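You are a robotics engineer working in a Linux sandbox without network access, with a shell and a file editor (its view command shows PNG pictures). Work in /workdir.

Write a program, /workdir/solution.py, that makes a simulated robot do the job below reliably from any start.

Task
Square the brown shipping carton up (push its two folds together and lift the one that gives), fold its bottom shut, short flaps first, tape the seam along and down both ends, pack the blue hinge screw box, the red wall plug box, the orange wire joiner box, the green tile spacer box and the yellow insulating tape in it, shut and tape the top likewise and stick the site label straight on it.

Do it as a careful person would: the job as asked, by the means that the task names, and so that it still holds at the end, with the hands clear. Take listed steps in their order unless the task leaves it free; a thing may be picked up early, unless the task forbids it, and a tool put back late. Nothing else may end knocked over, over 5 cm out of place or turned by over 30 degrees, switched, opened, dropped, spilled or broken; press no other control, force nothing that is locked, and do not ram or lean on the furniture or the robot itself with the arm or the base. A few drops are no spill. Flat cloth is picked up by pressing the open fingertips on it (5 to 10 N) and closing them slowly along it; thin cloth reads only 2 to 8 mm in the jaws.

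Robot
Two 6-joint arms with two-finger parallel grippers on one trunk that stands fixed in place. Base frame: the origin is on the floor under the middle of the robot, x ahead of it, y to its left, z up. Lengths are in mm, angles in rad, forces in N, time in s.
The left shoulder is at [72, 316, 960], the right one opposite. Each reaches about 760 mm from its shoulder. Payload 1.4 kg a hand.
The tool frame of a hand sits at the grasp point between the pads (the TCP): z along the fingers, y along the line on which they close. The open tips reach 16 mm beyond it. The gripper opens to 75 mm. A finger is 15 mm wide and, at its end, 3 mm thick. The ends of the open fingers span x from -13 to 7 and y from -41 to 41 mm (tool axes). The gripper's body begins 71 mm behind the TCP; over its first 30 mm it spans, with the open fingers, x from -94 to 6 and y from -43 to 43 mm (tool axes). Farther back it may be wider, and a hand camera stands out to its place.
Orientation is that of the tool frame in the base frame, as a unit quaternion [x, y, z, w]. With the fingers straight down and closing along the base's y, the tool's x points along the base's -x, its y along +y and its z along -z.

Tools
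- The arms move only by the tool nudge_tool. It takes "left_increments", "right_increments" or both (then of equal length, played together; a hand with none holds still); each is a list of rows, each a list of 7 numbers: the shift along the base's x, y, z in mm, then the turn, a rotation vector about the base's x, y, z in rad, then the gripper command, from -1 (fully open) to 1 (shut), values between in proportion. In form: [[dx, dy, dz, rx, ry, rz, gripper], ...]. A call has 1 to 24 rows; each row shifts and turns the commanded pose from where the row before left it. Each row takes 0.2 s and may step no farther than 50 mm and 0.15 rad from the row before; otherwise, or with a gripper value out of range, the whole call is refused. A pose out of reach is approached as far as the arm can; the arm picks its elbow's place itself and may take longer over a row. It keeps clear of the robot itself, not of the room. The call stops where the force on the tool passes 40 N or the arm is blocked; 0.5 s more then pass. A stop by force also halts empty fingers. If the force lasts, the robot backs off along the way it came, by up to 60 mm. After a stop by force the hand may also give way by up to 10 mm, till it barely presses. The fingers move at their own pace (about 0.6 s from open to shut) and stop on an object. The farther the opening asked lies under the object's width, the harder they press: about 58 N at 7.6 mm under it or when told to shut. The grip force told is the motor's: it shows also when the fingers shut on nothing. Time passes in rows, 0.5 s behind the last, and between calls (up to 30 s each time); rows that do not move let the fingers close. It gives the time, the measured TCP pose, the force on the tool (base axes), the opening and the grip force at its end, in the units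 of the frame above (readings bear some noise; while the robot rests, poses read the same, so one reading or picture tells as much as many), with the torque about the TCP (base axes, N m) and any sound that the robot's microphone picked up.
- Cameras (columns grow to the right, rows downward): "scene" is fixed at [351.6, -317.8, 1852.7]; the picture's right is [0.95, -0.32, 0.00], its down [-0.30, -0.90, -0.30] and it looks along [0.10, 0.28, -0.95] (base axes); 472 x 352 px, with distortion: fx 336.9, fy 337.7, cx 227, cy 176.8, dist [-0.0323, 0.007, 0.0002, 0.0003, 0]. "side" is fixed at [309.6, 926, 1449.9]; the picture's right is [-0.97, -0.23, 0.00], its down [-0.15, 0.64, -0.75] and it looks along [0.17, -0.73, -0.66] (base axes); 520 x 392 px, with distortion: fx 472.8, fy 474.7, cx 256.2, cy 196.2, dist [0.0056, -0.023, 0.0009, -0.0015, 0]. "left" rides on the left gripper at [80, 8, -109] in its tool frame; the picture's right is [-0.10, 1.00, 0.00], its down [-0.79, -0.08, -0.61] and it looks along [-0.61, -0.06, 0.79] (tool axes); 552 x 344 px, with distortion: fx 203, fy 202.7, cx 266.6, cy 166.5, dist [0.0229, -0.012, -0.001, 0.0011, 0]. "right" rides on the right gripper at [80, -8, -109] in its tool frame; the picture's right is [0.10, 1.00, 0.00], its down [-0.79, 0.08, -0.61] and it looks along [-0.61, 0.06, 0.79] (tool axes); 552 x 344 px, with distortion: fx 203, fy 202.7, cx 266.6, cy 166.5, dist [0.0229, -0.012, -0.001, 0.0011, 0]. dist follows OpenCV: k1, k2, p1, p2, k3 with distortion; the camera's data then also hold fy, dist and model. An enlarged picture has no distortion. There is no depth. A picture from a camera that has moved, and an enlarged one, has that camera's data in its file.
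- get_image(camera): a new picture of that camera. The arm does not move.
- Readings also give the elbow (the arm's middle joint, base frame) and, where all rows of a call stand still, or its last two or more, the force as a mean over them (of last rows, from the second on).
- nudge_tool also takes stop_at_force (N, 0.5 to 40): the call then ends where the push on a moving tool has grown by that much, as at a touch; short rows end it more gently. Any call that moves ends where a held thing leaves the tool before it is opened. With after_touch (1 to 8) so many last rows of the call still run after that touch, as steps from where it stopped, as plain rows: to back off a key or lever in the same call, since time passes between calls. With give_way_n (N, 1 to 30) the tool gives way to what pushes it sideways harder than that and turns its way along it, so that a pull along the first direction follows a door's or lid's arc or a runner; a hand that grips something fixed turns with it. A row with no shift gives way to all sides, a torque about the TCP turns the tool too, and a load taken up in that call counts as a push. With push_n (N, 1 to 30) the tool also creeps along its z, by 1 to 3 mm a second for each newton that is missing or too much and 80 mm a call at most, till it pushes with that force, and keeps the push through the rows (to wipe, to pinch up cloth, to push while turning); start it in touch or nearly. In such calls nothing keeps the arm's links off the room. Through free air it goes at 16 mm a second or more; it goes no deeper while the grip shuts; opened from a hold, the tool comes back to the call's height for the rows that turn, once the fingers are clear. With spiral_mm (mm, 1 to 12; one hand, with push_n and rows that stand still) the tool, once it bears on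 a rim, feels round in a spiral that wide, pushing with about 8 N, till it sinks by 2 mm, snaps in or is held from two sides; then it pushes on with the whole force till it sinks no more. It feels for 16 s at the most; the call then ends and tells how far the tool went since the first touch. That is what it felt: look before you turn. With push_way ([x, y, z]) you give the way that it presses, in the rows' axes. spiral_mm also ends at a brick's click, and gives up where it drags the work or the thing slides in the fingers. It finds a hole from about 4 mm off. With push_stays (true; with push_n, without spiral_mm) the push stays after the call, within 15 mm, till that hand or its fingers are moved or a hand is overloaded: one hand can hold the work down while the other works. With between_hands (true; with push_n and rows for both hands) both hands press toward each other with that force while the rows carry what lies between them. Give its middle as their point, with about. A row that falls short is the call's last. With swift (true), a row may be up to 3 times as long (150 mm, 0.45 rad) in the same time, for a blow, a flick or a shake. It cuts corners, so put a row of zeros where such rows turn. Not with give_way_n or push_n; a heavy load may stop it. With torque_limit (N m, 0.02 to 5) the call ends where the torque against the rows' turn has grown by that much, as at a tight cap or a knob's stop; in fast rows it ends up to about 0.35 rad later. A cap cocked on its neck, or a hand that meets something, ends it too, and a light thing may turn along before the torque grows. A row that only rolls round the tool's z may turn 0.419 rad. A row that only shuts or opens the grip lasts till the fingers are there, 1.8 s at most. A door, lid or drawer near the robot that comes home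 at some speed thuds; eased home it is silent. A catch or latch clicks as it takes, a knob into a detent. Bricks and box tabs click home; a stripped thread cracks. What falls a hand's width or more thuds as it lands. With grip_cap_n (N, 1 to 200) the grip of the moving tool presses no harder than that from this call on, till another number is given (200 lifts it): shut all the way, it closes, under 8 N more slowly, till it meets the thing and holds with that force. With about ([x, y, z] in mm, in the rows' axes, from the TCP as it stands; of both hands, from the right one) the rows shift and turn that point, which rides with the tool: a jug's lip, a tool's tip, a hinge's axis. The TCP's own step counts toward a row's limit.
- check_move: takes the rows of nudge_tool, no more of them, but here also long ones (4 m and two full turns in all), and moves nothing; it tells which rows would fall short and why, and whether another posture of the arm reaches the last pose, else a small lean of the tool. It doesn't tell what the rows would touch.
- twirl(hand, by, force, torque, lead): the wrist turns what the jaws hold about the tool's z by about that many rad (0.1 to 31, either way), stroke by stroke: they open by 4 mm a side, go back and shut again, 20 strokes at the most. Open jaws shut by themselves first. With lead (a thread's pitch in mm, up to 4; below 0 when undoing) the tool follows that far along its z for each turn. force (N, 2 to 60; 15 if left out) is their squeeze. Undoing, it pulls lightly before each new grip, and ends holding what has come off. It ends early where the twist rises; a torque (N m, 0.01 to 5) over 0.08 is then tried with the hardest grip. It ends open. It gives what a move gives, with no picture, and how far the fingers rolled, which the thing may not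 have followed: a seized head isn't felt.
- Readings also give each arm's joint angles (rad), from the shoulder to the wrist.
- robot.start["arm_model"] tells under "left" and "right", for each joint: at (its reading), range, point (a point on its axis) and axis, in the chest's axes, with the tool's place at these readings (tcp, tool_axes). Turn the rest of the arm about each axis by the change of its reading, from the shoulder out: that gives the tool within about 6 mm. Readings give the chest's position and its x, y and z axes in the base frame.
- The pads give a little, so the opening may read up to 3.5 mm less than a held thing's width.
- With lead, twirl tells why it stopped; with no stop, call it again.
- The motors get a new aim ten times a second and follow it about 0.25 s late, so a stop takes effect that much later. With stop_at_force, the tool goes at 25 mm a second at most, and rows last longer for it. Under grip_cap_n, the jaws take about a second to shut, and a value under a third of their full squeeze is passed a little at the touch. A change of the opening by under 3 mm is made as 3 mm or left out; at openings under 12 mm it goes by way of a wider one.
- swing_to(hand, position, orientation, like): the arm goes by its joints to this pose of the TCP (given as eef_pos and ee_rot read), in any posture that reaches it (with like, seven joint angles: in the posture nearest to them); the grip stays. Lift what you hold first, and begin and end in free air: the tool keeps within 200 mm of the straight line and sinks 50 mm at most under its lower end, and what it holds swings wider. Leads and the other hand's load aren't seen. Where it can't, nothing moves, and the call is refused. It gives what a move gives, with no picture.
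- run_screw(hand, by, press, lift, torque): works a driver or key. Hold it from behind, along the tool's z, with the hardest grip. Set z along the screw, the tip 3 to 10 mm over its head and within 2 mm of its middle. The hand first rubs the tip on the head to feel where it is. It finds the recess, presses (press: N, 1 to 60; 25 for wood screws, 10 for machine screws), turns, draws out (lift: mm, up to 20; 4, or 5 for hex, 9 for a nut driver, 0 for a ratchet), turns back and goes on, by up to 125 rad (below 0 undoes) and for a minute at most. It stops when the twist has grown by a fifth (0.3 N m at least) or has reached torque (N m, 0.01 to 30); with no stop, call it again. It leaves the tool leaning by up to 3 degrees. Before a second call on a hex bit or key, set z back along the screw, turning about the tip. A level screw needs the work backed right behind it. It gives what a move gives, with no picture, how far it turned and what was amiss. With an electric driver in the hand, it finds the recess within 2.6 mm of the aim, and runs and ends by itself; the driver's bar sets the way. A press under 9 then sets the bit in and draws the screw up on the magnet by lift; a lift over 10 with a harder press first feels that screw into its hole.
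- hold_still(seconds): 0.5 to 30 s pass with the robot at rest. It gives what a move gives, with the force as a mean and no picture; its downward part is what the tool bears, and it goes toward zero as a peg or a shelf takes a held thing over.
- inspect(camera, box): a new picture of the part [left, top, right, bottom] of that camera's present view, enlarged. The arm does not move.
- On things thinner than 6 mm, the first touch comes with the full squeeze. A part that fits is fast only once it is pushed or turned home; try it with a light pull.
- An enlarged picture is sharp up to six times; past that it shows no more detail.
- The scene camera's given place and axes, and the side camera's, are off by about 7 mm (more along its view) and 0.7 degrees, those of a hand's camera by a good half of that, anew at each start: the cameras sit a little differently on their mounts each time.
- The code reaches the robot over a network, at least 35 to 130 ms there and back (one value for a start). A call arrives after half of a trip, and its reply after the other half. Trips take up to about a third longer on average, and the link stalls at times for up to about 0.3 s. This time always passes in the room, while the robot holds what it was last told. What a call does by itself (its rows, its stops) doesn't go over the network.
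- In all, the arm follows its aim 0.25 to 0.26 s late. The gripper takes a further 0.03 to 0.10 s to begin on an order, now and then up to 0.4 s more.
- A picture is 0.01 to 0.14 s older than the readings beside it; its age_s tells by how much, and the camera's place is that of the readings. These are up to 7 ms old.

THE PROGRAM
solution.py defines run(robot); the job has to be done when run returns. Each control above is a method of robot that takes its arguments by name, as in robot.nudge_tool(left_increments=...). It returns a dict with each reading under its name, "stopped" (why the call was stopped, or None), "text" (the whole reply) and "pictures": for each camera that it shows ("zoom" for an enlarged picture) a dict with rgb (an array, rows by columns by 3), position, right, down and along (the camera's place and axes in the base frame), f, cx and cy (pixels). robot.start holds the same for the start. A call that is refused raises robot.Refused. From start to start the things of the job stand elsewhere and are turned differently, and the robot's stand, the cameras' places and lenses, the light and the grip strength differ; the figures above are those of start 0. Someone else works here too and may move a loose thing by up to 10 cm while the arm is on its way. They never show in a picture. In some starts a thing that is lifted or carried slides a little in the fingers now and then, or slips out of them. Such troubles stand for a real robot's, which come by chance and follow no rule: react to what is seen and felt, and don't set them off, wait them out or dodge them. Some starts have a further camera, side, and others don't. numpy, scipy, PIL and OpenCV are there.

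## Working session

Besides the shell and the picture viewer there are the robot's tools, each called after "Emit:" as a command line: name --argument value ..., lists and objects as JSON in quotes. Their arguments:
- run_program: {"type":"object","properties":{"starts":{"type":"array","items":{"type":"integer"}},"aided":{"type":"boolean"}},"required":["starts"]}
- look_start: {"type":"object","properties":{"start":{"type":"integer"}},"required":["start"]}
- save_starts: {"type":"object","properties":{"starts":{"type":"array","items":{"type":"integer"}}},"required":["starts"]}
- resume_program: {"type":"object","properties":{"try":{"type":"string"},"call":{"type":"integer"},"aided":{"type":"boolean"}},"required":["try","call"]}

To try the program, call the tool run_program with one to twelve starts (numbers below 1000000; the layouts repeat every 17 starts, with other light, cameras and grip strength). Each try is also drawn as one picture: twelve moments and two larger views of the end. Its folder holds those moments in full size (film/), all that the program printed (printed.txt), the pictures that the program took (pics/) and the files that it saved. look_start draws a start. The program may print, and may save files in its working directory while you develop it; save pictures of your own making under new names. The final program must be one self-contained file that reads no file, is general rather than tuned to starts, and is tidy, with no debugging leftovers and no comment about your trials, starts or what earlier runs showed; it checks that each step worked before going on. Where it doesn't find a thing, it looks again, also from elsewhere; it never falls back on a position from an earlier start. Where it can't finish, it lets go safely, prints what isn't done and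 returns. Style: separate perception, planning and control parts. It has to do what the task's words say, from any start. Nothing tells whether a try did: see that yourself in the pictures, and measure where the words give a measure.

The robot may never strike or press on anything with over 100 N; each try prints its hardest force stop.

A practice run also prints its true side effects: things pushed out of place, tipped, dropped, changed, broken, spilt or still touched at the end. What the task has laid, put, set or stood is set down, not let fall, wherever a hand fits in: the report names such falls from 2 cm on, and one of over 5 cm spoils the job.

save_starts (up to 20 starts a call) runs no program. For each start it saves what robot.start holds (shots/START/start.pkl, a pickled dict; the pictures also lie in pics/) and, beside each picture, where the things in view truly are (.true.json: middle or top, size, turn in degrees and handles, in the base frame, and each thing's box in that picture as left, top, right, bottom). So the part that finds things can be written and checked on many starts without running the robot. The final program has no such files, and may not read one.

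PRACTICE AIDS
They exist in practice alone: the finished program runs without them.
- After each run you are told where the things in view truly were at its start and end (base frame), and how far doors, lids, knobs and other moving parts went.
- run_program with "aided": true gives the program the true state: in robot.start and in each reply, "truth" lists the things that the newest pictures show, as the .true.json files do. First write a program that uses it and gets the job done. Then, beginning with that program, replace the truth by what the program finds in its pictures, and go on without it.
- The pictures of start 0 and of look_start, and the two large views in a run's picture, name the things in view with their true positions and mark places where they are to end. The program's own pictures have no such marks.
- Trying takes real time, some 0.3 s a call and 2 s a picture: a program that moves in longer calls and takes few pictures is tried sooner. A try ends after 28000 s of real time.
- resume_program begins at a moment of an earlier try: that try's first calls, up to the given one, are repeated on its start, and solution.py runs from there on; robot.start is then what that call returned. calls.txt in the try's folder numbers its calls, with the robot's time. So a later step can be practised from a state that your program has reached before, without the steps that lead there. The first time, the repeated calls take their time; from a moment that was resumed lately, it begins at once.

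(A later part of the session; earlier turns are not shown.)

View /workdir/v/a.png

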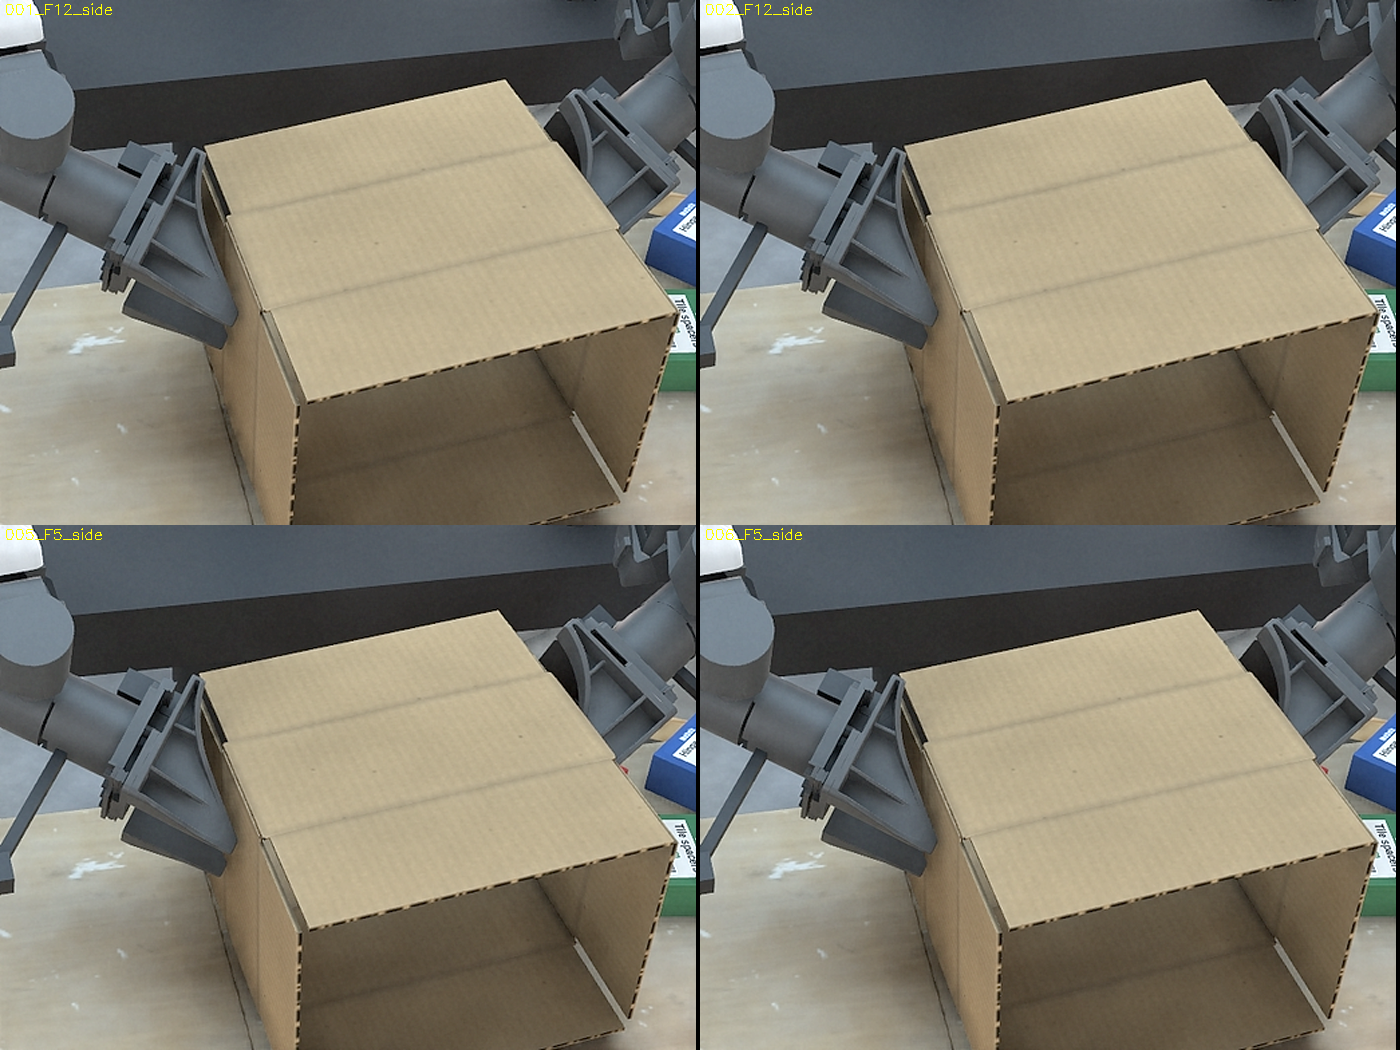

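```bash
cd /workdir; ls; ls src exp
```

```text
__pycache__
exp
lg
mk.sh
pics
runs
sheet.py
shots
solution.py
src
start0
v
exp:
common.py
e1.py
e2.py
e3.py
e4.py
e5.py
g1.py
g2.py
g3.py
h1.py
h2.py
lib1.py
offline.py
t_gun.py
t_ik.py
t_ortho.py
t_stiff.py
t_turn.py

src:
a_geom.py
b_arms.py
c_camera.py
d_clear.py
e_model.py
f_route.py
z_dev.py
```

```bash
cd /workdir; cat src/a_geom.py src/b_arms.py src/c_camera.py
```

```text
import functools
import math
import numpy as np
import cv2
from scipy.optimize import least_squares
from scipy.spatial.distance import cdist
from scipy.spatial.transform import Rotation

# ======================================================================================
# Geometry
# ======================================================================================
X, Y, Z = np.eye(3)
rad, deg = math.radians, math.degrees


def vec(*v):
    return np.array(v, float)


def unit(v):
    v = np.asarray(v, float)
    return v / max(np.linalg.norm(v), 1e-12)


def norm(v):
    return float(np.linalg.norm(v))


def wrap(a, period=2 * math.pi):
    return (a + period / 2) % period - period / 2


def rot(axis, angle):
    return cv2.Rodrigues(unit(axis) * angle)[0]


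def exp_rot(rv):
    return cv2.Rodrigues(np.array(rv, float))[0]


def log_rot(R):
    return Rotation.from_matrix(R).as_rotvec()


class Pose:
    """A rigid frame: position p (mm) and axes R (columns)."""

    def __init__(self, p=(0, 0, 0), R=None):
        self.p = np.array(p, float)
        self.R = np.eye(3) if R is None else np.array(R, float)

    def __mul__(self, other):
        if isinstance(other, Pose):
            return Pose(self.p + self.R @ other.p, self.R @ other.R)
        return np.asarray(other, float) @ self.R.T + self.p

    def inv(self):
        return Pose(-self.R.T @ self.p, self.R.T)

    def moved(self, d):
        return Pose(self.p + d, self.R)

    def turned(self, R, about):
        return Pose(about + R @ (self.p - about), R @ self.R)

    def blend(self, other, t):
        return Pose(self.p + t * (other.p - self.p), exp_rot(t * log_rot(other.R @ self.R.T)) @ self.R)

    def angle_to(self, other):
        return norm(log_rot(other.R @ self.R.T))

    @property
    def yaw(self):
        return math.atan2(self.R[1, 0], self.R[0, 0])


def flat_pose(x, y, z, yaw):
    return Pose((x, y, z), rot(Z, yaw))


def tool_axes(along, camera_side):
    """Tool axes with the fingers pointing `along` and the hand camera toward `camera_side`."""
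    z = unit(along)
    x = unit(np.asarray(camera_side, float) - z * np.dot(camera_side, z))
    return np.column_stack([x, np.cross(z, x), z])


# ======================================================================================
# Arm kinematics (six joints: yaw, three pitches, wrist yaw, roll)
# ======================================================================================
SIDE = {'left': 1.0, 'right': -1.0}
HANDS = ('left', 'right')
JOINT_LOW = vec(-2.58309, -1.53589, 0.03491, -1.53589, 0.03491, -2.05949)
JOINT_HIGH = vec(3.01942, 2.05949, 3.05433, 1.53589, 3.10669, 2.05949)
UPPER_ARM, FOREARM, FOREARM_BEND = 264.0, math.hypot(245, 60), math.atan2(60, 245)
WRIST_LINK, TCP_FROM_WRIST = 74.0, vec(44.0, 0, 166.3)
TOOL_AT_ZERO = np.array([[0., 0, 1], [0, 1, 0], [-1, 0, 0]])


def arm_base(hand):
    return vec(60, 300 * SIDE[hand], 960)


def arm_frames(hand, q):
    """Shoulder, elbow, wrist-pitch and wrist-centre points, and the tool pose, at joints q."""
    s = SIDE[hand]
    R = rot(Z, -s * q[0])
    shoulder = arm_base(hand) + R @ vec(20, 0, 0)
    R = R @ rot(Y, q[1])
    elbow = shoulder + R @ vec(0, 0, UPPER_ARM)
    R = R @ rot(Y, q[2] - math.pi / 2)
    pitch = elbow + R @ vec(245, 0, 60)
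    R = R @ rot(Y, q[3])
    wrist = pitch + R @ vec(WRIST_LINK, 0, 0)
    R = R @ rot(Z, s * (q[4] - math.pi / 2)) @ rot(X, -s * q[5]) @ TOOL_AT_ZERO
    return shoulder, elbow, pitch, wrist, Pose(wrist + R @ TCP_FROM_WRIST, R)


def solve_arm(hand, pose):
    """Joint angles for a tool pose, and the margin to the nearest joint end (negative: out of reach)."""
    s = SIDE[hand]
    w = pose.p - pose.R @ TCP_FROM_WRIST - arm_base(hand)
    yaw = math.atan2(w[1], w[0])
    cy, sy = math.cos(yaw), math.sin(yaw)
    M = np.array([[cy, sy, 0], [-sy, cy, 0], [0, 0, 1]]) @ pose.R @ TOOL_AT_ZERO.T
    swing = math.asin(max(-1.0, min(1.0, M[1, 0])))
    pitch = math.atan2(-M[2, 0], M[0, 0])
    roll = math.atan2(-M[1, 2], M[1, 1])
    r = math.hypot(w[0], w[1]) - 20 - WRIST_LINK * math.cos(pitch)
    h = w[2] + WRIST_LINK * math.sin(pitch)
    c = (r * r + h * h - UPPER_ARM ** 2 - FOREARM ** 2) / (2 * UPPER_ARM * FOREARM)
    bend = math.acos(max(-1.0, min(1.0, c)))
    shoulder = math.atan2(r, h) - math.atan2(FOREARM * math.sin(bend), UPPER_ARM + FOREARM * math.cos(bend))
    elbow = bend + FOREARM_BEND
    q = vec(-s * yaw, shoulder, elbow, wrap(pitch - shoulder - elbow + math.pi / 2), math.pi / 2 + s * swing, -s * roll)
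    margin = min(np.min(q - JOINT_LOW), np.min(JOINT_HIGH - q), bend - 0.12 if c < 1 else -0.12 - (c - 1))
    return q, float(margin)


JOINT_STIFFNESS = vec(80, 80, 80, 10, 10, 10)  # N m / rad


def joint_axes(hand, q):
    """A point on each joint's axis, and the axis."""
    s = SIDE[hand]
    shoulder, elbow, pitch, wrist, tool = arm_frames(hand, q)
    base = rot(Z, -s * q[0])
    across = base @ Y
    swing = s * (base @ rot(Y, q[1] + q[2] + q[3] - math.pi / 2) @ Z)
    points = np.array([arm_base(hand), shoulder, elbow, pitch, wrist, wrist])
    return points, np.array([-s * Z, across, across, across, swing, -s * tool.R[:, 2]])


def point_jacobian(hand, q, point):
    """Motion of a point on the tool (m) for each joint (rad), 3 x 6."""
    points, axes = joint_axes(hand, q)
    return np.cross(axes, point - points).T / 1000


def pressing(hand, pose, loads):
    """The aim that makes the soft arm rest at `pose` while it exerts the (force, point) loads."""
    q = solve_arm(hand, pose)[0]
    torque = sum(point_jacobian(hand, q, point).T @ np.asarray(force, float) for force, point in loads)
    return arm_frames(hand, q + torque / JOINT_STIFFNESS)[4]


# ======================================================================================
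# Control: moving the arms
# ======================================================================================
OPEN, SHUT = -1.0, 1.0


def opening(mm):
    """Gripper command for an opening in mm."""
    return float(np.clip(1 - 2 * mm / 75.0, -1, 1))


class Arms:
    """Keeps track of the commanded poses and turns paths of poses into calls of nudge_tool."""

    def __init__(self, robot):
        self.robot = robot
        self.reply = robot.start
        self.aim = {h: self.read(h) for h in HANDS}
        self.grip = {h: opening(self.width(h)) for h in HANDS}

    def read(self, hand):
        r = self.reply
        return Pose(r[hand + '_eef_pos'], Rotation.from_quat(r[hand + '_ee_rot']).as_matrix())

    def width(self, hand):
        return self.reply[hand + '_grip_width']

    def force(self, hand):
        return np.array(self.reply.get(hand + '_mean force', self.reply[hand + '_wrist_force']), float)

    def joints(self, hand):
        return np.delete(np.array(self.reply[hand + '_joint angles'], float), 2)

    def rest(self, seconds=0.5):
        self.reply = self.robot.hold_still(seconds=seconds)

    def play(self, paths, grips=None, **options):
        """Play one pose per row for each hand in `paths`; returns why it stopped, or None."""
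        count = len(next(iter(paths.values())))
        for first in range(0, count, 24):
            rows = {}
            for hand, path in paths.items():
                rows[hand + '_increments'] = []
                for i in range(first, min(first + 24, count)):
                    if grips and hand in grips:
                        self.grip[hand] = grips[hand][i]
                    step = np.r_[path[i].p - self.aim[hand].p, log_rot(path[i].R @ self.aim[hand].R.T), self.grip[hand]]
                    rows[hand + '_increments'].append([round(float(v), 5) for v in step])
                    self.aim[hand] = path[i]
            self.reply = self.robot.nudge_tool(**rows, **options)
            short = [h for h in paths if h + ' hand fell short' in self.reply['text']]
            if self.reply['stopped'] or short:
                for hand in paths if self.reply['stopped'] else short:
                    self.aim[hand] = self.read(hand)
                return self.reply['stopped'] or 'fell short'
        return None

    def move(self, left=None, right=None, step=30.0, turn=0.13, **options):
        """Go through poses on straight lines; with both hands, their poses are reached together."""
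        goals = {h: g if isinstance(g, list) else [g] for h, g in (('left', left), ('right', right)) if g is not None}
        legs = max(len(g) for g in goals.values())
        paths = {h: [] for h in goals}
        at = {h: self.aim[h] for h in goals}
        for k in range(legs):
            to = {h: g[min(k, len(g) - 1)] for h, g in goals.items()}
            n = max(max(norm(to[h].p - at[h].p) / step, at[h].angle_to(to[h]) / turn) for h in goals)
            n = max(1, math.ceil(n - 1e-6))
            for h in goals:
                paths[h] += [at[h].blend(to[h], (i + 1) / n) for i in range(n)]
            at = to
        return self.play(paths, **options)

    def go(self, hand, goal, **options):
        return self.move(**{hand: goal}, **options)

    def set_grip(self, rows=1, cap=None, **grips):
        options = {} if cap is None else {'grip_cap_n': cap}
        return self.play({h: [self.aim[h]] * rows for h in grips}, {h: [g] * rows for h, g in grips.items()}, **options)


# ======================================================================================
# Perception: cameras
# ======================================================================================
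TABLE_Z = 740.0


class View:
    """A picture with the pinhole camera that took it."""

    def __init__(self, picture):
        self.rgb = np.ascontiguousarray(picture['rgb'])
        axes = np.column_stack([picture['right'], picture['down'], picture['along']])
        self.pose = Pose(picture['position'], Rotation.from_matrix(axes).as_matrix())
        self.K = np.array([[picture['f'], 0, picture['cx']], [0, picture.get('fy', picture['f']), picture['cy']], [0, 0, 1.]])
        self.dist = np.array(picture.get('dist', np.zeros(5)), float)
        self.size = self.rgb.shape[1::-1]

    def project(self, points):
        c = self.pose.inv() * np.asarray(points, float)
        depth = np.maximum(c[..., 2], 1e-3)
        x, y = np.clip(c[..., 0] / depth, -9, 9), np.clip(c[..., 1] / depth, -9, 9)
        k1, k2, p1, p2 = self.dist[:4]
        r2 = np.minimum(x * x + y * y, 2.8)
        g = 1 + k1 * r2 + k2 * r2 * r2
        u = x * g + 2 * p1 * x * y + p2 * (r2 + 2 * x * x)
        v = y * g + p1 * (r2 + 2 * y * y) + 2 * p2 * x * y
        return np.stack([self.K[0, 0] * u + self.K[0, 2], self.K[1, 1] * v + self.K[1, 2]], -1)

    def normalised(self, pixels):
        pixels = np.asarray(pixels, float)
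        return cv2.undistortPoints(pixels.reshape(-1, 1, 2), self.K, self.dist).reshape(pixels.shape)

    def rays(self, pixels):
        n = self.normalised(pixels)
        return np.concatenate([n, np.ones(n.shape[:-1] + (1,))], -1) @ self.pose.R.T

    def on_level(self, pixels, z):
        d = self.rays(pixels)
        return self.pose.p + d * ((z - self.pose.p[2]) / d[..., 2])[..., None]

    def inside(self, pixels, margin=0):
        return np.all((pixels >= margin) & (pixels <= np.array(self.size) - 1 - margin), -1)

    def sample(self, points, image=None):
        """Colours at a 2-D array of points in space."""
        uv = self.project(points).astype(np.float32)
        return cv2.remap(self.rgb if image is None else image, uv[..., 0], uv[..., 1], cv2.INTER_LINEAR)
```

```bash
cd /workdir; cat src/d_clear.py src/e_model.py src/f_route.py src/z_dev.py
```

```text
# ======================================================================================
# Planning: clearance between the arms and the room
# ======================================================================================
class Box:
    """An obstacle: a box of the given size round a pose."""

    def __init__(self, pose, size):
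        self.pose, self.half = pose, np.array(size, float) / 2

    def distance(self, points):
        d = np.abs((points - self.pose.p) @ self.pose.R) - self.half
        return np.linalg.norm(np.maximum(d, 0), axis=-1) + np.minimum(d.max(-1), 0)


def beads(a, b, radius, gap):
    """Balls (x, y, z, radius) along a line."""
    a, b = np.asarray(a, float), np.asarray(b, float)
    t = np.linspace(0, 1, max(2, math.ceil(norm(b - a) / gap) + 1))[:, None]
    return np.column_stack([a + t * (b - a), np.full(len(t), float(radius))])


@functools.lru_cache(maxsize=None)
def hand_balls(width):
    """Balls that outline the hand in its tool frame, at an opening in mm."""
    parts = []
    for s in (-1, 1):
        inner, outer = s * (width / 2 + 1.5), s * (width / 2 + 25)
        for tip, root in (((4, inner, 14), (4, inner, -68)), ((4, inner, 14), (4, outer, -60)),
                          ((-9, inner, 14), (-25, inner, -22)), ((-25, inner, -22), (-88, inner, -66)),
                          ((-9, inner, 14), (-40, outer, -62)), ((4, outer, -62), (-88, outer, -66))):
            parts.append(beads(tip, root, 1.5, 9))
        parts += [beads((-4, s * 33, -84), (-84, s * 33, -84), 12, 16)]
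    parts += [beads((x, -17, -84), (x, 17, -84), 12, 17) for x in (-4, -84)]
    parts += [beads((-44, 0, -110), (-44, 0, -166), 33, 20), beads((0, 0, -135), (80, 0, -130), 8, 12),
              beads((88, -8, -124), (88, 8, -124), 20, 16)]
    return np.vstack(parts)


def link_balls(hand, q):
    shoulder, elbow, pitch, wrist, _ = arm_frames(hand, q)
    motor = wrist + 55 * SIDE[hand] * joint_axes(hand, q)[1][4]
    return np.vstack([beads(shoulder + 0.3 * (elbow - shoulder), elbow, 42, 45), beads(elbow, pitch, 40, 40),
                      beads(pitch, motor, 38, 35), beads(wrist, motor, 34, 30)])


def placed(balls, pose):
    return np.column_stack([pose * balls[:, :3], balls[:, 3]])


def clearance(balls, boxes):
    return min((float((b.distance(balls[:, :3]) - balls[:, 3]).min()) for b in boxes), default=999.0)


def gap_between(a, b):
    return float((cdist(a[:, :3], b[:, :3]) - a[:, 3:] - b[:, 3]).min())


TABLE = Box(Pose((600, 0, TABLE_Z - 50)), (900, 2000, 100))
TRUNK = [Box(Pose((60, 0, 870)), (160, 800, 100)), Box(Pose((40, 0, 1100)), (100, 100, 500))]


# ======================================================================================
# The things of the job
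# ======================================================================================
CARD = 3.5                            # thickness of the board
HALF_L, HALF_W = 121.75, 86.75        # from the carton's middle to the mid-planes of its walls
LONG_HINGE, SHORT_HINGE = 51.0, 47.0  # from the carton's middle to the flap creases
FLAP = 86.0


def carton_boxes(pose, upper=(0, 0), lower=(0, 0)):
    """Walls and flaps of the squared carton (x along the seam); flap angles are (short, long)."""
    boxes = []
    for out, half, span, hinge, k in ((X, HALF_L, HALF_W, SHORT_HINGE, 0), (Y, HALF_W, HALF_L, LONG_HINGE, 1)):
        for n in (out, -out):
            axes = np.column_stack([n, np.cross(Z, n), Z])
            boxes.append(Box(pose * Pose(n * half, axes), (CARD, 2 * span, 2 * hinge)))
            for up, angle in ((1, upper[k]), (-1, lower[k])):
                R = axes @ rot(Y, -up * angle)
                boxes.append(Box(pose * Pose(n * half + up * hinge * Z + R @ (up * FLAP / 2 * Z), R), (CARD, 2 * span - 8, FLAP)))
    return boxes


# ======================================================================================
# Planning: free routes in joint space
# ======================================================================================
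class Blocked(Exception):
    """A step of the job can't be done."""


LEVER = vec(520, 520, 420, 280, 200, 90)  # mm that the hand moves, at most, for 1 rad of each joint
SWING_LIMIT = rad(84)


def reach_margin(hand, pose):
    """Joint angles for a pose, and how far (rad) they are from any end or from the wrist's dead point."""
    q, margin = solve_arm(hand, pose)
    return q, min(margin, SWING_LIMIT - abs(q[4] - math.pi / 2))


class Space:
    """What one arm, with the given outline of its hand, has to keep clear of."""

    def __init__(self, hand, outline, boxes, other_arm=None):
        self.hand, self.outline, self.other_arm = hand, outline, other_arm
        self.boxes = list(boxes) + TRUNK + [TABLE]

    def balls(self, q):
        return np.vstack([placed(self.outline, arm_frames(self.hand, q)[4]), link_balls(self.hand, q)])

    def clearance(self, q):
        balls = self.balls(q)
        room = clearance(balls, self.boxes)
        return room if self.other_arm is None else min(room, gap_between(balls, self.other_arm))

    def route(self, start, goal, wanted=30.0):
        """Joint waypoints from start to goal; near a tight end the route only has to gain room."""
        ends = [(q, self.clearance(q)) for q in (start, goal)]

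        def length(a, b):
            return norm((a - b) * LEVER)

        def free(a, b):
            t = 0.0
            while t < 1:
                q = a + t * (b - a)
                spare = self.clearance(q) - min([wanted] + [c - 3 + 0.06 * length(q, e) for e, c in ends])
                if spare < 0:
                    return False
                t += max(10.0, 0.6 * spare) / max(length(a, b), 1e-6)
            return True

        def shortened(path):
            for _ in range(80):
                i, j = sorted(rng.integers(0, len(path) - 1, 2))
                if i < j:
                    a, b = (path[k] + rng.random() * (path[k + 1] - path[k]) for k in (i, j))
                    whole = rng.random() < 0.4
                    a, b = (path[i], path[j + 1]) if whole else (a, b)
                    if free(a, b):
                        path = path[:i + 1] + ([] if whole else [a, b]) + path[j + 1:]
            return path

        if free(start, goal):
            return [goal]
        rng = np.random.default_rng(1)
        low, high = np.maximum(JOINT_LOW + 0.1, vec(-1.3, -1, 0.4, -2, 0.3, -2)), np.minimum(JOINT_HIGH - 0.1, vec(1.3, 1.5, 2.7, 2, 2.84, 2))
        trees = [[[start]], [[goal]]]
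        for turn in range(1500):
            centre = start + rng.random() * (goal - start)
            target = np.clip(centre + rng.normal(size=6) * rng.uniform(30, 220) / LEVER.clip(250), low, high)
            joined = []
            for tree in trees:
                branch = min(tree, key=lambda b: length(b[-1], target))
                if free(branch[-1], target):
                    tree.append(branch + [target])
                    joined.append(tree[-1])
            if len(joined) == 2:
                return shortened(joined[0] + joined[1][-2::-1])[1:]
        raise Blocked('no free way for the %s arm' % self.hand)

    def poses(self, start, goal):
        """The route as tool poses, about a row apart."""
        out = []
        for q in self.route(start, goal):
            a, b = arm_frames(self.hand, start)[4], arm_frames(self.hand, q)[4]
            n = math.ceil(max(norm(a.p - b.p) / 36, a.angle_to(b) / 0.12, np.abs(q - start).max() / 0.14, 1))
            out += [arm_frames(self.hand, start + (q - start) * (i + 1) / n)[4] for i in range(n)]
            start = q
        return out


# ---- development helpers (never part of the final program) ----
import json, pickle, traceback
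np.set_printoptions(precision=1, suppress=True, linewidth=200)
_LOG = open('log.txt', 'w')
def log(*a):
    print(*a, file=_LOG); _LOG.flush()

class Spy:
    """Wraps the robot, logging each call and keeping the newest truth."""
    def __init__(self, robot):
        self._r = robot; self.start = robot.start; self.Refused = robot.Refused
        self.n = 0; self.truth = {}; self.shots = 0; self.last = robot.start; self.hist = []; self.cams = dict(robot.start.get('pictures', {}))
        self._take(robot.start)
    def _take(self, r):
        for t in r.get('truth', []):
            self.truth[t['name'].replace('brown shipping ', '')] = dict(t, n=self.n)
    def __getattr__(self, name):
        f = getattr(self._r, name)
        def call(**kw):
            r = f(**kw); self.n += 1; self._take(r)
            self.hist.append((self.n, name, kw, {k: v for k, v in r.items() if k != 'pictures'}))
            if 'left_eef_pos' in r:
                self.last = r
                extra = [l for l in r['text'].split('\n') if not l.startswith(('left_', 'right_', 'chest', 'time_s')) and 'joints allow' not in l]
                s = ''
                for h in ('left', 'right'):
                    s += ' %s %s F%s w%.1f' % (h[0].upper(), np.array(r[h + '_eef_pos']), np.array(r.get(h + '_mean force', r[h + '_wrist_force'])), r[h + '_grip_width'])
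                log('  #%d t%.0f %s%s' % (self.n, r['time_s'], name[:5], s), *extra)
            return r
        return call
    def cam(self, name):
        if name not in self.cams: self.cams[name] = self.get_image(camera=name)['pictures'][name]
        return self.cams[name]
    def dump(self):
        pickle.dump(self.hist, open('hist.pkl', 'wb'))
    def carton(self, tag=''):
        s = []
        for k, t in sorted(self.truth.items()):
            if t['n'] != self.n: continue
            if k == 'carton': s.insert(0, 'carton %s yaw %s tilt %s' % (t['centre'], t['yaw'], t['tilt']))
            elif 'now' in t: s.append('%s=%g' % (''.join(w[0] for w in k.split()[1:]), t['now']))
        log('CARTON', tag, ' '.join(s))
    def snap(self, name, cam='scene', at=None, size=500):
        """Picture of a camera; with `at`, enlarged round that point to show `size` mm."""
        if at is None:
            p = self.get_image(camera=cam)['pictures'][cam]
        else:
            c = self.cam(cam); h, w = c['rgb'].shape[:2]
            d = np.array(at, float) - c['position']; z = d @ c['along']
            u = c['cx'] + c['f'] * (d @ c['right']) / z; v = c['cy'] + c['f'] * (d @ c['down']) / z
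            a = min(c['f'] * size / z / 2, w / 2 - 1); b = a * h / w
            u = np.clip(u, a, w - a); v = np.clip(v, b, h - b)
            p = self.inspect(camera=cam, box=[int(u - a), int(v - b), int(u + a), int(v + b)])['pictures']['zoom']
        self.shots += 1
        cv2.imwrite('s%03d_%s_%s.png' % (self.shots, name, cam), p['rgb'][..., ::-1])
        pickle.dump((p, {k: v for k, v in self.last.items() if k != 'pictures'}, dict(self.truth)), open('s%03d_%s_%s.pkl' % (self.shots, name, cam), 'wb'))
        return p

def dev_run(robot, body):
    spy = Spy(robot)
    try:
        body(spy)
    except Exception:
        log(traceback.format_exc()); print(traceback.format_exc().splitlines()[-1])
    spy.dump()

def resume(r, run, call):
    """Arms with the aims that they had after that call of an earlier try."""
    import glob
    A = Arms(r)
    H = pickle.load(open(glob.glob('/workdir/runs/%03d_*/hist.pkl' % run)[0], 'rb'))
    base = H[0][1] if H[0][0] == 0 else None
    if base is None:
        st = pickle.load(open('/workdir/shots/8/start.pkl', 'rb'))
        base = ({h: (np.array(st[h + '_eef_pos']), Rotation.from_quat(st[h + '_ee_rot']).as_matrix()) for h in HANDS}, {h: -1 for h in HANDS})
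    aim = {h: Pose(*base[0][h]) for h in HANDS}; grip = dict(base[1])
    for e in H:
        if e[0] == 0 or e[0] > call: continue
        n, name, kw, rep = e
        for h in HANDS:
            rows = kw.get(h + '_increments', []) if name == 'nudge_tool' else []
            for row in rows:
                aim[h] = Pose(aim[h].p + row[:3], exp_rot(row[3:6]) @ aim[h].R); grip[h] = row[6]
            if rows and (rep['stopped'] or h + ' hand fell short' in rep['text']):
                aim[h] = Pose(rep[h + '_eef_pos'], Rotation.from_quat(rep[h + '_ee_rot']).as_matrix())
    A.aim, A.grip = aim, grip
    r.hist = [e for e in H if e[0] <= call]; r.n = call
    return A

def fresh(r):
    A = Arms(r)
    r.hist.append((0, ({h: (A.aim[h].p, A.aim[h].R) for h in HANDS}, dict(A.grip))))
    return A
```

```bash
cd /workdir; cat exp/common.py exp/lib1.py exp/h1.py; cat mk.sh lg sheet.py; cat exp/offline.py
```

```text
TIP=vec(-2,0,16)
def tip_pose(p,along,cam=-X):
    R=tool_axes(along,cam); return Pose(np.array(p,float)-R@TIP,R)
def tp(h,p,along,F=(0,0,0),cam=-X):
    P=tip_pose(p,along,cam); return pressing(h,P,[(F,P*TIP)])
def settle(A,h,goal,n=3,tol=0.7):
    for i in range(n):
        m=A.read(h); e=goal.p-m.p
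        if norm(e)<tol: break
        A.go(h,A.aim[h].moved(e))
def touch_z(A,h,p,along,cam=-X,F=2.5):
    A.go(h,tp(h,p,along,(0,0,-F),cam),step=4)
    return (A.read(h)*TIP)
def fwd(pitch,az=0):
    a=vec(math.cos(rad(pitch))*math.cos(rad(az)),math.cos(rad(pitch))*math.sin(rad(az)),-math.sin(rad(pitch)))
    c=vec(-math.sin(rad(pitch))*math.cos(rad(az)),-math.sin(rad(pitch))*math.sin(rad(az)),-math.cos(rad(pitch)))
    return tool_axes(a,c)
def gun_in_hand(r,A,tag='',hand='right'):
    g=r.truth['red tape gun']; T=A.read(hand).inv()
    h=T*np.array(g['handles'][0]); c=T*np.array(g['centre'])
    log('GUN',tag,'age',r.n-g['n'],'centre',g['centre'],'tilt',g['tilt'],'low',g['foot_top_z'][0],'in hand: handle',h,'phi %.0f'%deg(math.atan2(h[0]-c[0],c[2]-h[2])),'c-h',c-h)
ROLLER=vec(235,-33,0); GCOM=vec(115,15,0)
def held(phi,h):
    F=vec(-math.sin(rad(phi)),0,math.cos(rad(phi))); return Pose(h,np.column_stack([F,Y,np.cross(F,Y)]))
def gunpose(p,m,tau):
    tau=rad(tau); F=-Z*math.cos(tau)-m*math.sin(tau); Rr=m*math.cos(tau)-Z*math.sin(tau)
    R=np.column_stack([F,-Rr,np.cross(F,-Rr)]); return Pose(np.array(p,float)-R@ROLLER,R)
def gun_aim(H,p,m,tau,F=(0,0,0)):
    G=gunpose(p,m,tau); return pressing('right',G*H.inv(),[(Z*3.9,G*GCOM),(F,G*ROLLER)])
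OTHER={'left':'right','right':'left'}
def arm_balls(A,h,extra=None):
    B=[placed(hand_balls(round(A.width(h))),A.read(h)),link_balls(h,A.joints(h))]
    if extra is not None: B.append(placed(extra,A.read(h)))
    return np.vstack(B)
def travel(A,h,goal,boxes,extra=None,oextra=None,comp=None):
    q1,m=reach_margin(h,goal)
    if m<0: raise Blocked('out of reach %s %s %.2f'%(h,goal.p,m))
    o=hand_balls(round(A.width(h)))
    if extra is not None: o=np.vstack([o,extra])
    S=Space(h,o,boxes,arm_balls(A,OTHER[h],oextra))
    q0=A.joints(h); log('   travel',h,'clear %.0f -> %.0f margin %.2f'%(S.clearance(q0),S.clearance(q1),m))
    P=S.poses(q0,q1)
    if comp: P=[comp(p) for p in P]
    return A.go(h,P,step=48,turn=0.145)
def things8():
    B=[Box(flat_pose(x,y,z,rad(a)),s) for x,y,z,a,s in((334,324,759,128,(90,52,38)),(338,191,760,36,(110,70,40)),(647,234,758,154,(75,48,36)),(455,246,757,-9,(85,54,34)),(480,332,749,0,(56,56,19)),(410,-515,777,-90,(120,140,76)))]
    return B+[Box(Pose((860,-100,900)),(200,500,340))]
GUN8=Box(flat_pose(494,-391,769,rad(2)),(307,125,58))
def true_carton(r):
    """Pose of the squared carton from the truth (x: toward the left wall, z: toward the top)."""
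    T=r.truth; n=T['carton']['n']; P=[];Q=[]
    M={'carton':('centre',(0,-HALF_W,0)),'carton back wall':('centre',(0,HALF_W,0)),'carton left wall':('centre',(HALF_L,0,0)),'carton right wall':('centre',(-HALF_L,0,0)),'carton inside':('top',(0,0,-45))}
    for a,u in(('front',(0,-HALF_W,LONG_HINGE)),('back',(0,HALF_W,LONG_HINGE)),('left',(HALF_L,0,SHORT_HINGE)),('right',(-HALF_L,0,SHORT_HINGE))):
        M['carton %s top flap'%a]=('pivot',u); M['carton %s bottom flap'%a]=('pivot',(u[0],u[1],-u[2]))
    for k,(f,u) in M.items():
        if k in T and T[k]['n']==r.n and k!='carton inside': P.append(T[k][f]); Q.append(u)
    P=np.array(P,float);Q=np.array(Q,float)
    R=Rotation.align_vectors(P-P.mean(0),Q-Q.mean(0))[0].as_matrix(); C=Pose(P.mean(0)-R@Q.mean(0),R)
    log('TRUE carton',C.p,'x',100*R[:,0],'z',100*R[:,2],'n',len(P),'res %.1f'%np.abs(C*Q-P).max())
    return C
def pinch_pose(h,C,P,gam,lam=35,rho=0):
    s=SIDE[h]; inward=-s*C.R[:,0]; f=np.cross(C.R[:,0],Z); side=f*math.cos(rad(gam))-Z*math.sin(rad(gam))
    a=inward*math.cos(rad(lam))+side*math.sin(rad(lam))
    R=tool_axes(a,-inward)@rot(Z,s*rad(rho))
    return Pose(P-inward*(HALF_L+CARD/2+1)-R@vec(-3,0,16),R),inward
def quarter(r,A,C,closed,dest,F=7,g0=24,lam=22,rho=0,w=44,up=25,rigid=76,follow=14):
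    pp=lambda h,C,P,g:pinch_pose(h,C,P,g,lam,rho)
    boxes=things8()+[GUN8]+carton_boxes(C,lower=(rad(90),rad(90)) if closed else (0,0))
    com=vec(0,0,13*closed)+C.R.T@Z*up; P=C*com
    pre={}; A.set_grip(left=opening(w),right=opening(w))
    for h in HANDS:
        T,i=pp(h,C,P,g0); travel(A,h,T.moved(-i*25),boxes); pre[h]=(T,i)
    A.move(**{h:pressing(h,T,[(i*F,T*TIP)]) for h,(T,i) in pre.items()},step=5)
    r.snap('pinch','side',(450,-30,870),700); true_carton(r); r.carton()
    corners=np.array([[0,y,z] for y in(-88.5,88.5) for z in(-53 if closed else -137,137)])
    yaw=math.atan2(C.R[1,0],C.R[0,0])-math.pi/2
    def at(th,lift,t):
        R=rot(Z,-yaw*t)@rot(C.R[:,0],rad(th))@C.R
        D=Pose((0,0,0),R); low=(D*corners)[:,2].min()
        xy=C.p[:2]+(np.array(dest)-C.p[:2])*t
        return Pose((xy[0],xy[1],740-low+lift),R)
    def go(Ds,gams,dz=0,**k):
        path={h:[] for h in HANDS}
        for D,g in zip(Ds,gams):
            for h in HANDS:
                T,i=pp(h,D,D*com,g); path[h].append(pressing(h,T,[(i*F+Z*dz,T*TIP)]))
        A.move(**path,step=12,turn=0.07)
    # roll from 70 to 90 about the edge on the table
    end=at(90,0,1); E=end*corners[np.argmin((at(rigid,0,1)*corners)[:,2])]
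    roll=[end.turned(rot(Y,rad(-a)),E) for a innp.linspace(90-rigid,0,4)]
    back=roll[0].p-at(rigid,0,1).p
    go([at(0,15,0)],[g0],0.6); r.snap('lift','side',(450,-30,870),700); true_carton(r)
    ts=np.linspace(0,1,8)[1:]
    go([at(rigid*t,15,t).moved(back*t) for t in ts],g0+rigid*ts,0.6); r.snap('70','side',(450,-30,870),700); true_carton(r)
    go(roll,g0+rigid+np.linspace(0,follow,4),-1); r.snap('90','side',(450,-30,870),700); true_carton(r)
    rel={h:pp(h,end,end*com,g0+rigid+follow) for h in HANDS}
    A.move(**{h:T.moved(-i*30) for h,(T,i) in rel.items()},step=6)
    r.snap('free','side',(450,-30,870),700); r.carton(); return true_carton(r)
def body(r):
    A=resume(r,14,55)
    r.snap('a','side',(450,-30,870),700); C=true_carton(r)
    C=quarter(r,A,C,0,(450,-30))
#!/bin/bash
# usage: mk.sh exp/file.py  -> solution.py = library + dev helpers + experiment
cd /workdir; cat src/[a-y]_*.py src/z_dev.py exp/common.py exp/lib1.py "$1" > solution.py
printf '\n\ndef run(robot):\n    dev_run(robot, body)\n' >> solution.py
python3 -m py_compile solution.py
#!/bin/bash
d=$(ls -d /workdir/runs/* | sort -V | tail -1); [ -n "$1" ] && [ "$1" != - ] && d=$(ls -d /workdir/runs/$(printf %03d $1)_*)
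cat $d/log.txt | sed 's/  */ /g; s/\[ /[/g'
#!/usr/bin/env python3
# usage: sheet.py [run|-] [pattern] [cols] [width] -> v/a.png, contact sheet of the snaps of a run
import sys,glob,cv2,numpy as np,os,re
a=sys.argv[1:]+[None]*4
runs=sorted(glob.glob('/workdir/runs/*'),key=lambda s:int(os.path.basename(s).split('_')[0]))
run=runs[-1] if a[0] in(None,'-') else [r for r in runs if int(os.path.basename(r).split('_')[0])==int(a[0])][0]
fs=[f for f in sorted(glob.glob(run+'/s[0-9]*.png')) if re.search(a[1] or '.',os.path.basename(f))]
cols=int(a[2] or 3); W=int(a[3] or 520); H=W*3//4
ims=[]
for f in fs:
    im=cv2.imread(f); k=min(W/im.shape[1],H/im.shape[0]); im=cv2.resize(im,None,fx=k,fy=k,interpolation=cv2.INTER_CUBIC if k>1 else cv2.INTER_AREA)
    g=min(2.0,230/np.percentile(im,99.5)); im=(255*np.clip(im*g/255,0,1)**0.8).astype(np.uint8)
    o=np.zeros((H,W,3),np.uint8); o[:im.shape[0],:im.shape[1]]=im[:H,:W]
    cv2.putText(o,os.path.basename(f)[1:-4],(4,14),0,0.5,(0,255,255),1); ims.append(o)
while len(ims)%cols: ims.append(ims[0]*0)
cv2.imwrite('/workdir/v/a.png',np.vstack([np.hstack(ims[i:i+cols]) for i in range(0,len(ims),cols)]))
print(run,len(fs))
import glob,pickle,json,sys,os
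for f in sorted(glob.glob('/workdir/src/[a-y]_*.py')): exec(compile(open(f).read(),f,'exec'))
np.set_printoptions(precision=1,suppress=True,linewidth=200)
def start(s): return pickle.load(open(f'/workdir/shots/{s}/start.pkl','rb'))
def truth(s):
    T={}
    for f in glob.glob(f'/workdir/shots/{s}/pics/*.true.json'):
        for t in json.load(open(f))['things']: T[t['name'].replace('brown shipping ','')]=t
    return T
def rundir(n): return glob.glob('/workdir/runs/%03d_*'%n)[0]
def bright(im): return (255*np.clip(im*min(2.5,230/np.percentile(im,99.5))/255,0,1)**0.8).astype(np.uint8)
def grid(ims,cols):
    ims=list(ims)
    while len(ims)%cols: ims.append(ims[0]*0)
    return np.vstack([np.hstack(ims[i:i+cols]) for i in range(0,len(ims),cols)])
def show(im,name='a'): cv2.imwrite(f'/workdir/v/{name}.png',im[...,::-1] if im.ndim==3 else im)
def snaps(n,pat=''):
    return [pickle.load(open(f,'rb')) for f in sorted(glob.glob(rundir(n)+'/s[0-9]*%s*.pkl'%pat))]
def rpose(rd,h): return Pose(rd[h+'_eef_pos'],Rotation.from_quat(rd[h+'_ee_rot']).as_matrix())
def draw_balls(im,v,B,k=1,col=(0,255,0)):
    uv=v.project(B[:,:3]); d=(v.pose.inv()*B[:,:3])[:,2]
    for (a,b),dd,r in zip(uv,d,B[:,3]):
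        if dd>10: cv2.circle(im,(int((a+.5)*k),int((b+.5)*k)),max(1,int(k*r*v.K[0,0]/dd)),col,1)
```

```bash
cd /workdir; sed -i 's/for a innp.linspace/for a in np.linspace/' exp/lib1.py
sed -i "s/h + ' hand fell short' in self.reply\['text'\]/h + ' hand out of reach' in self.reply['text']/" src/b_arms.py
sed -i "s/h + ' hand fell short' in rep\['text'\]/h + ' hand out of reach' in rep['text']/" src/z_dev.py
grep -n "out of reach" src/b_arms.py src/z_dev.py; ./mk.sh exp/h1.py && echo built
```

```text
src/b_arms.py:53:            short = [h for h in paths if h + ' hand out of reach' in self.reply['text']]
src/z_dev.py:86:            if rows and (rep['stopped'] or h + ' hand out of reach' in rep['text']):
built
```

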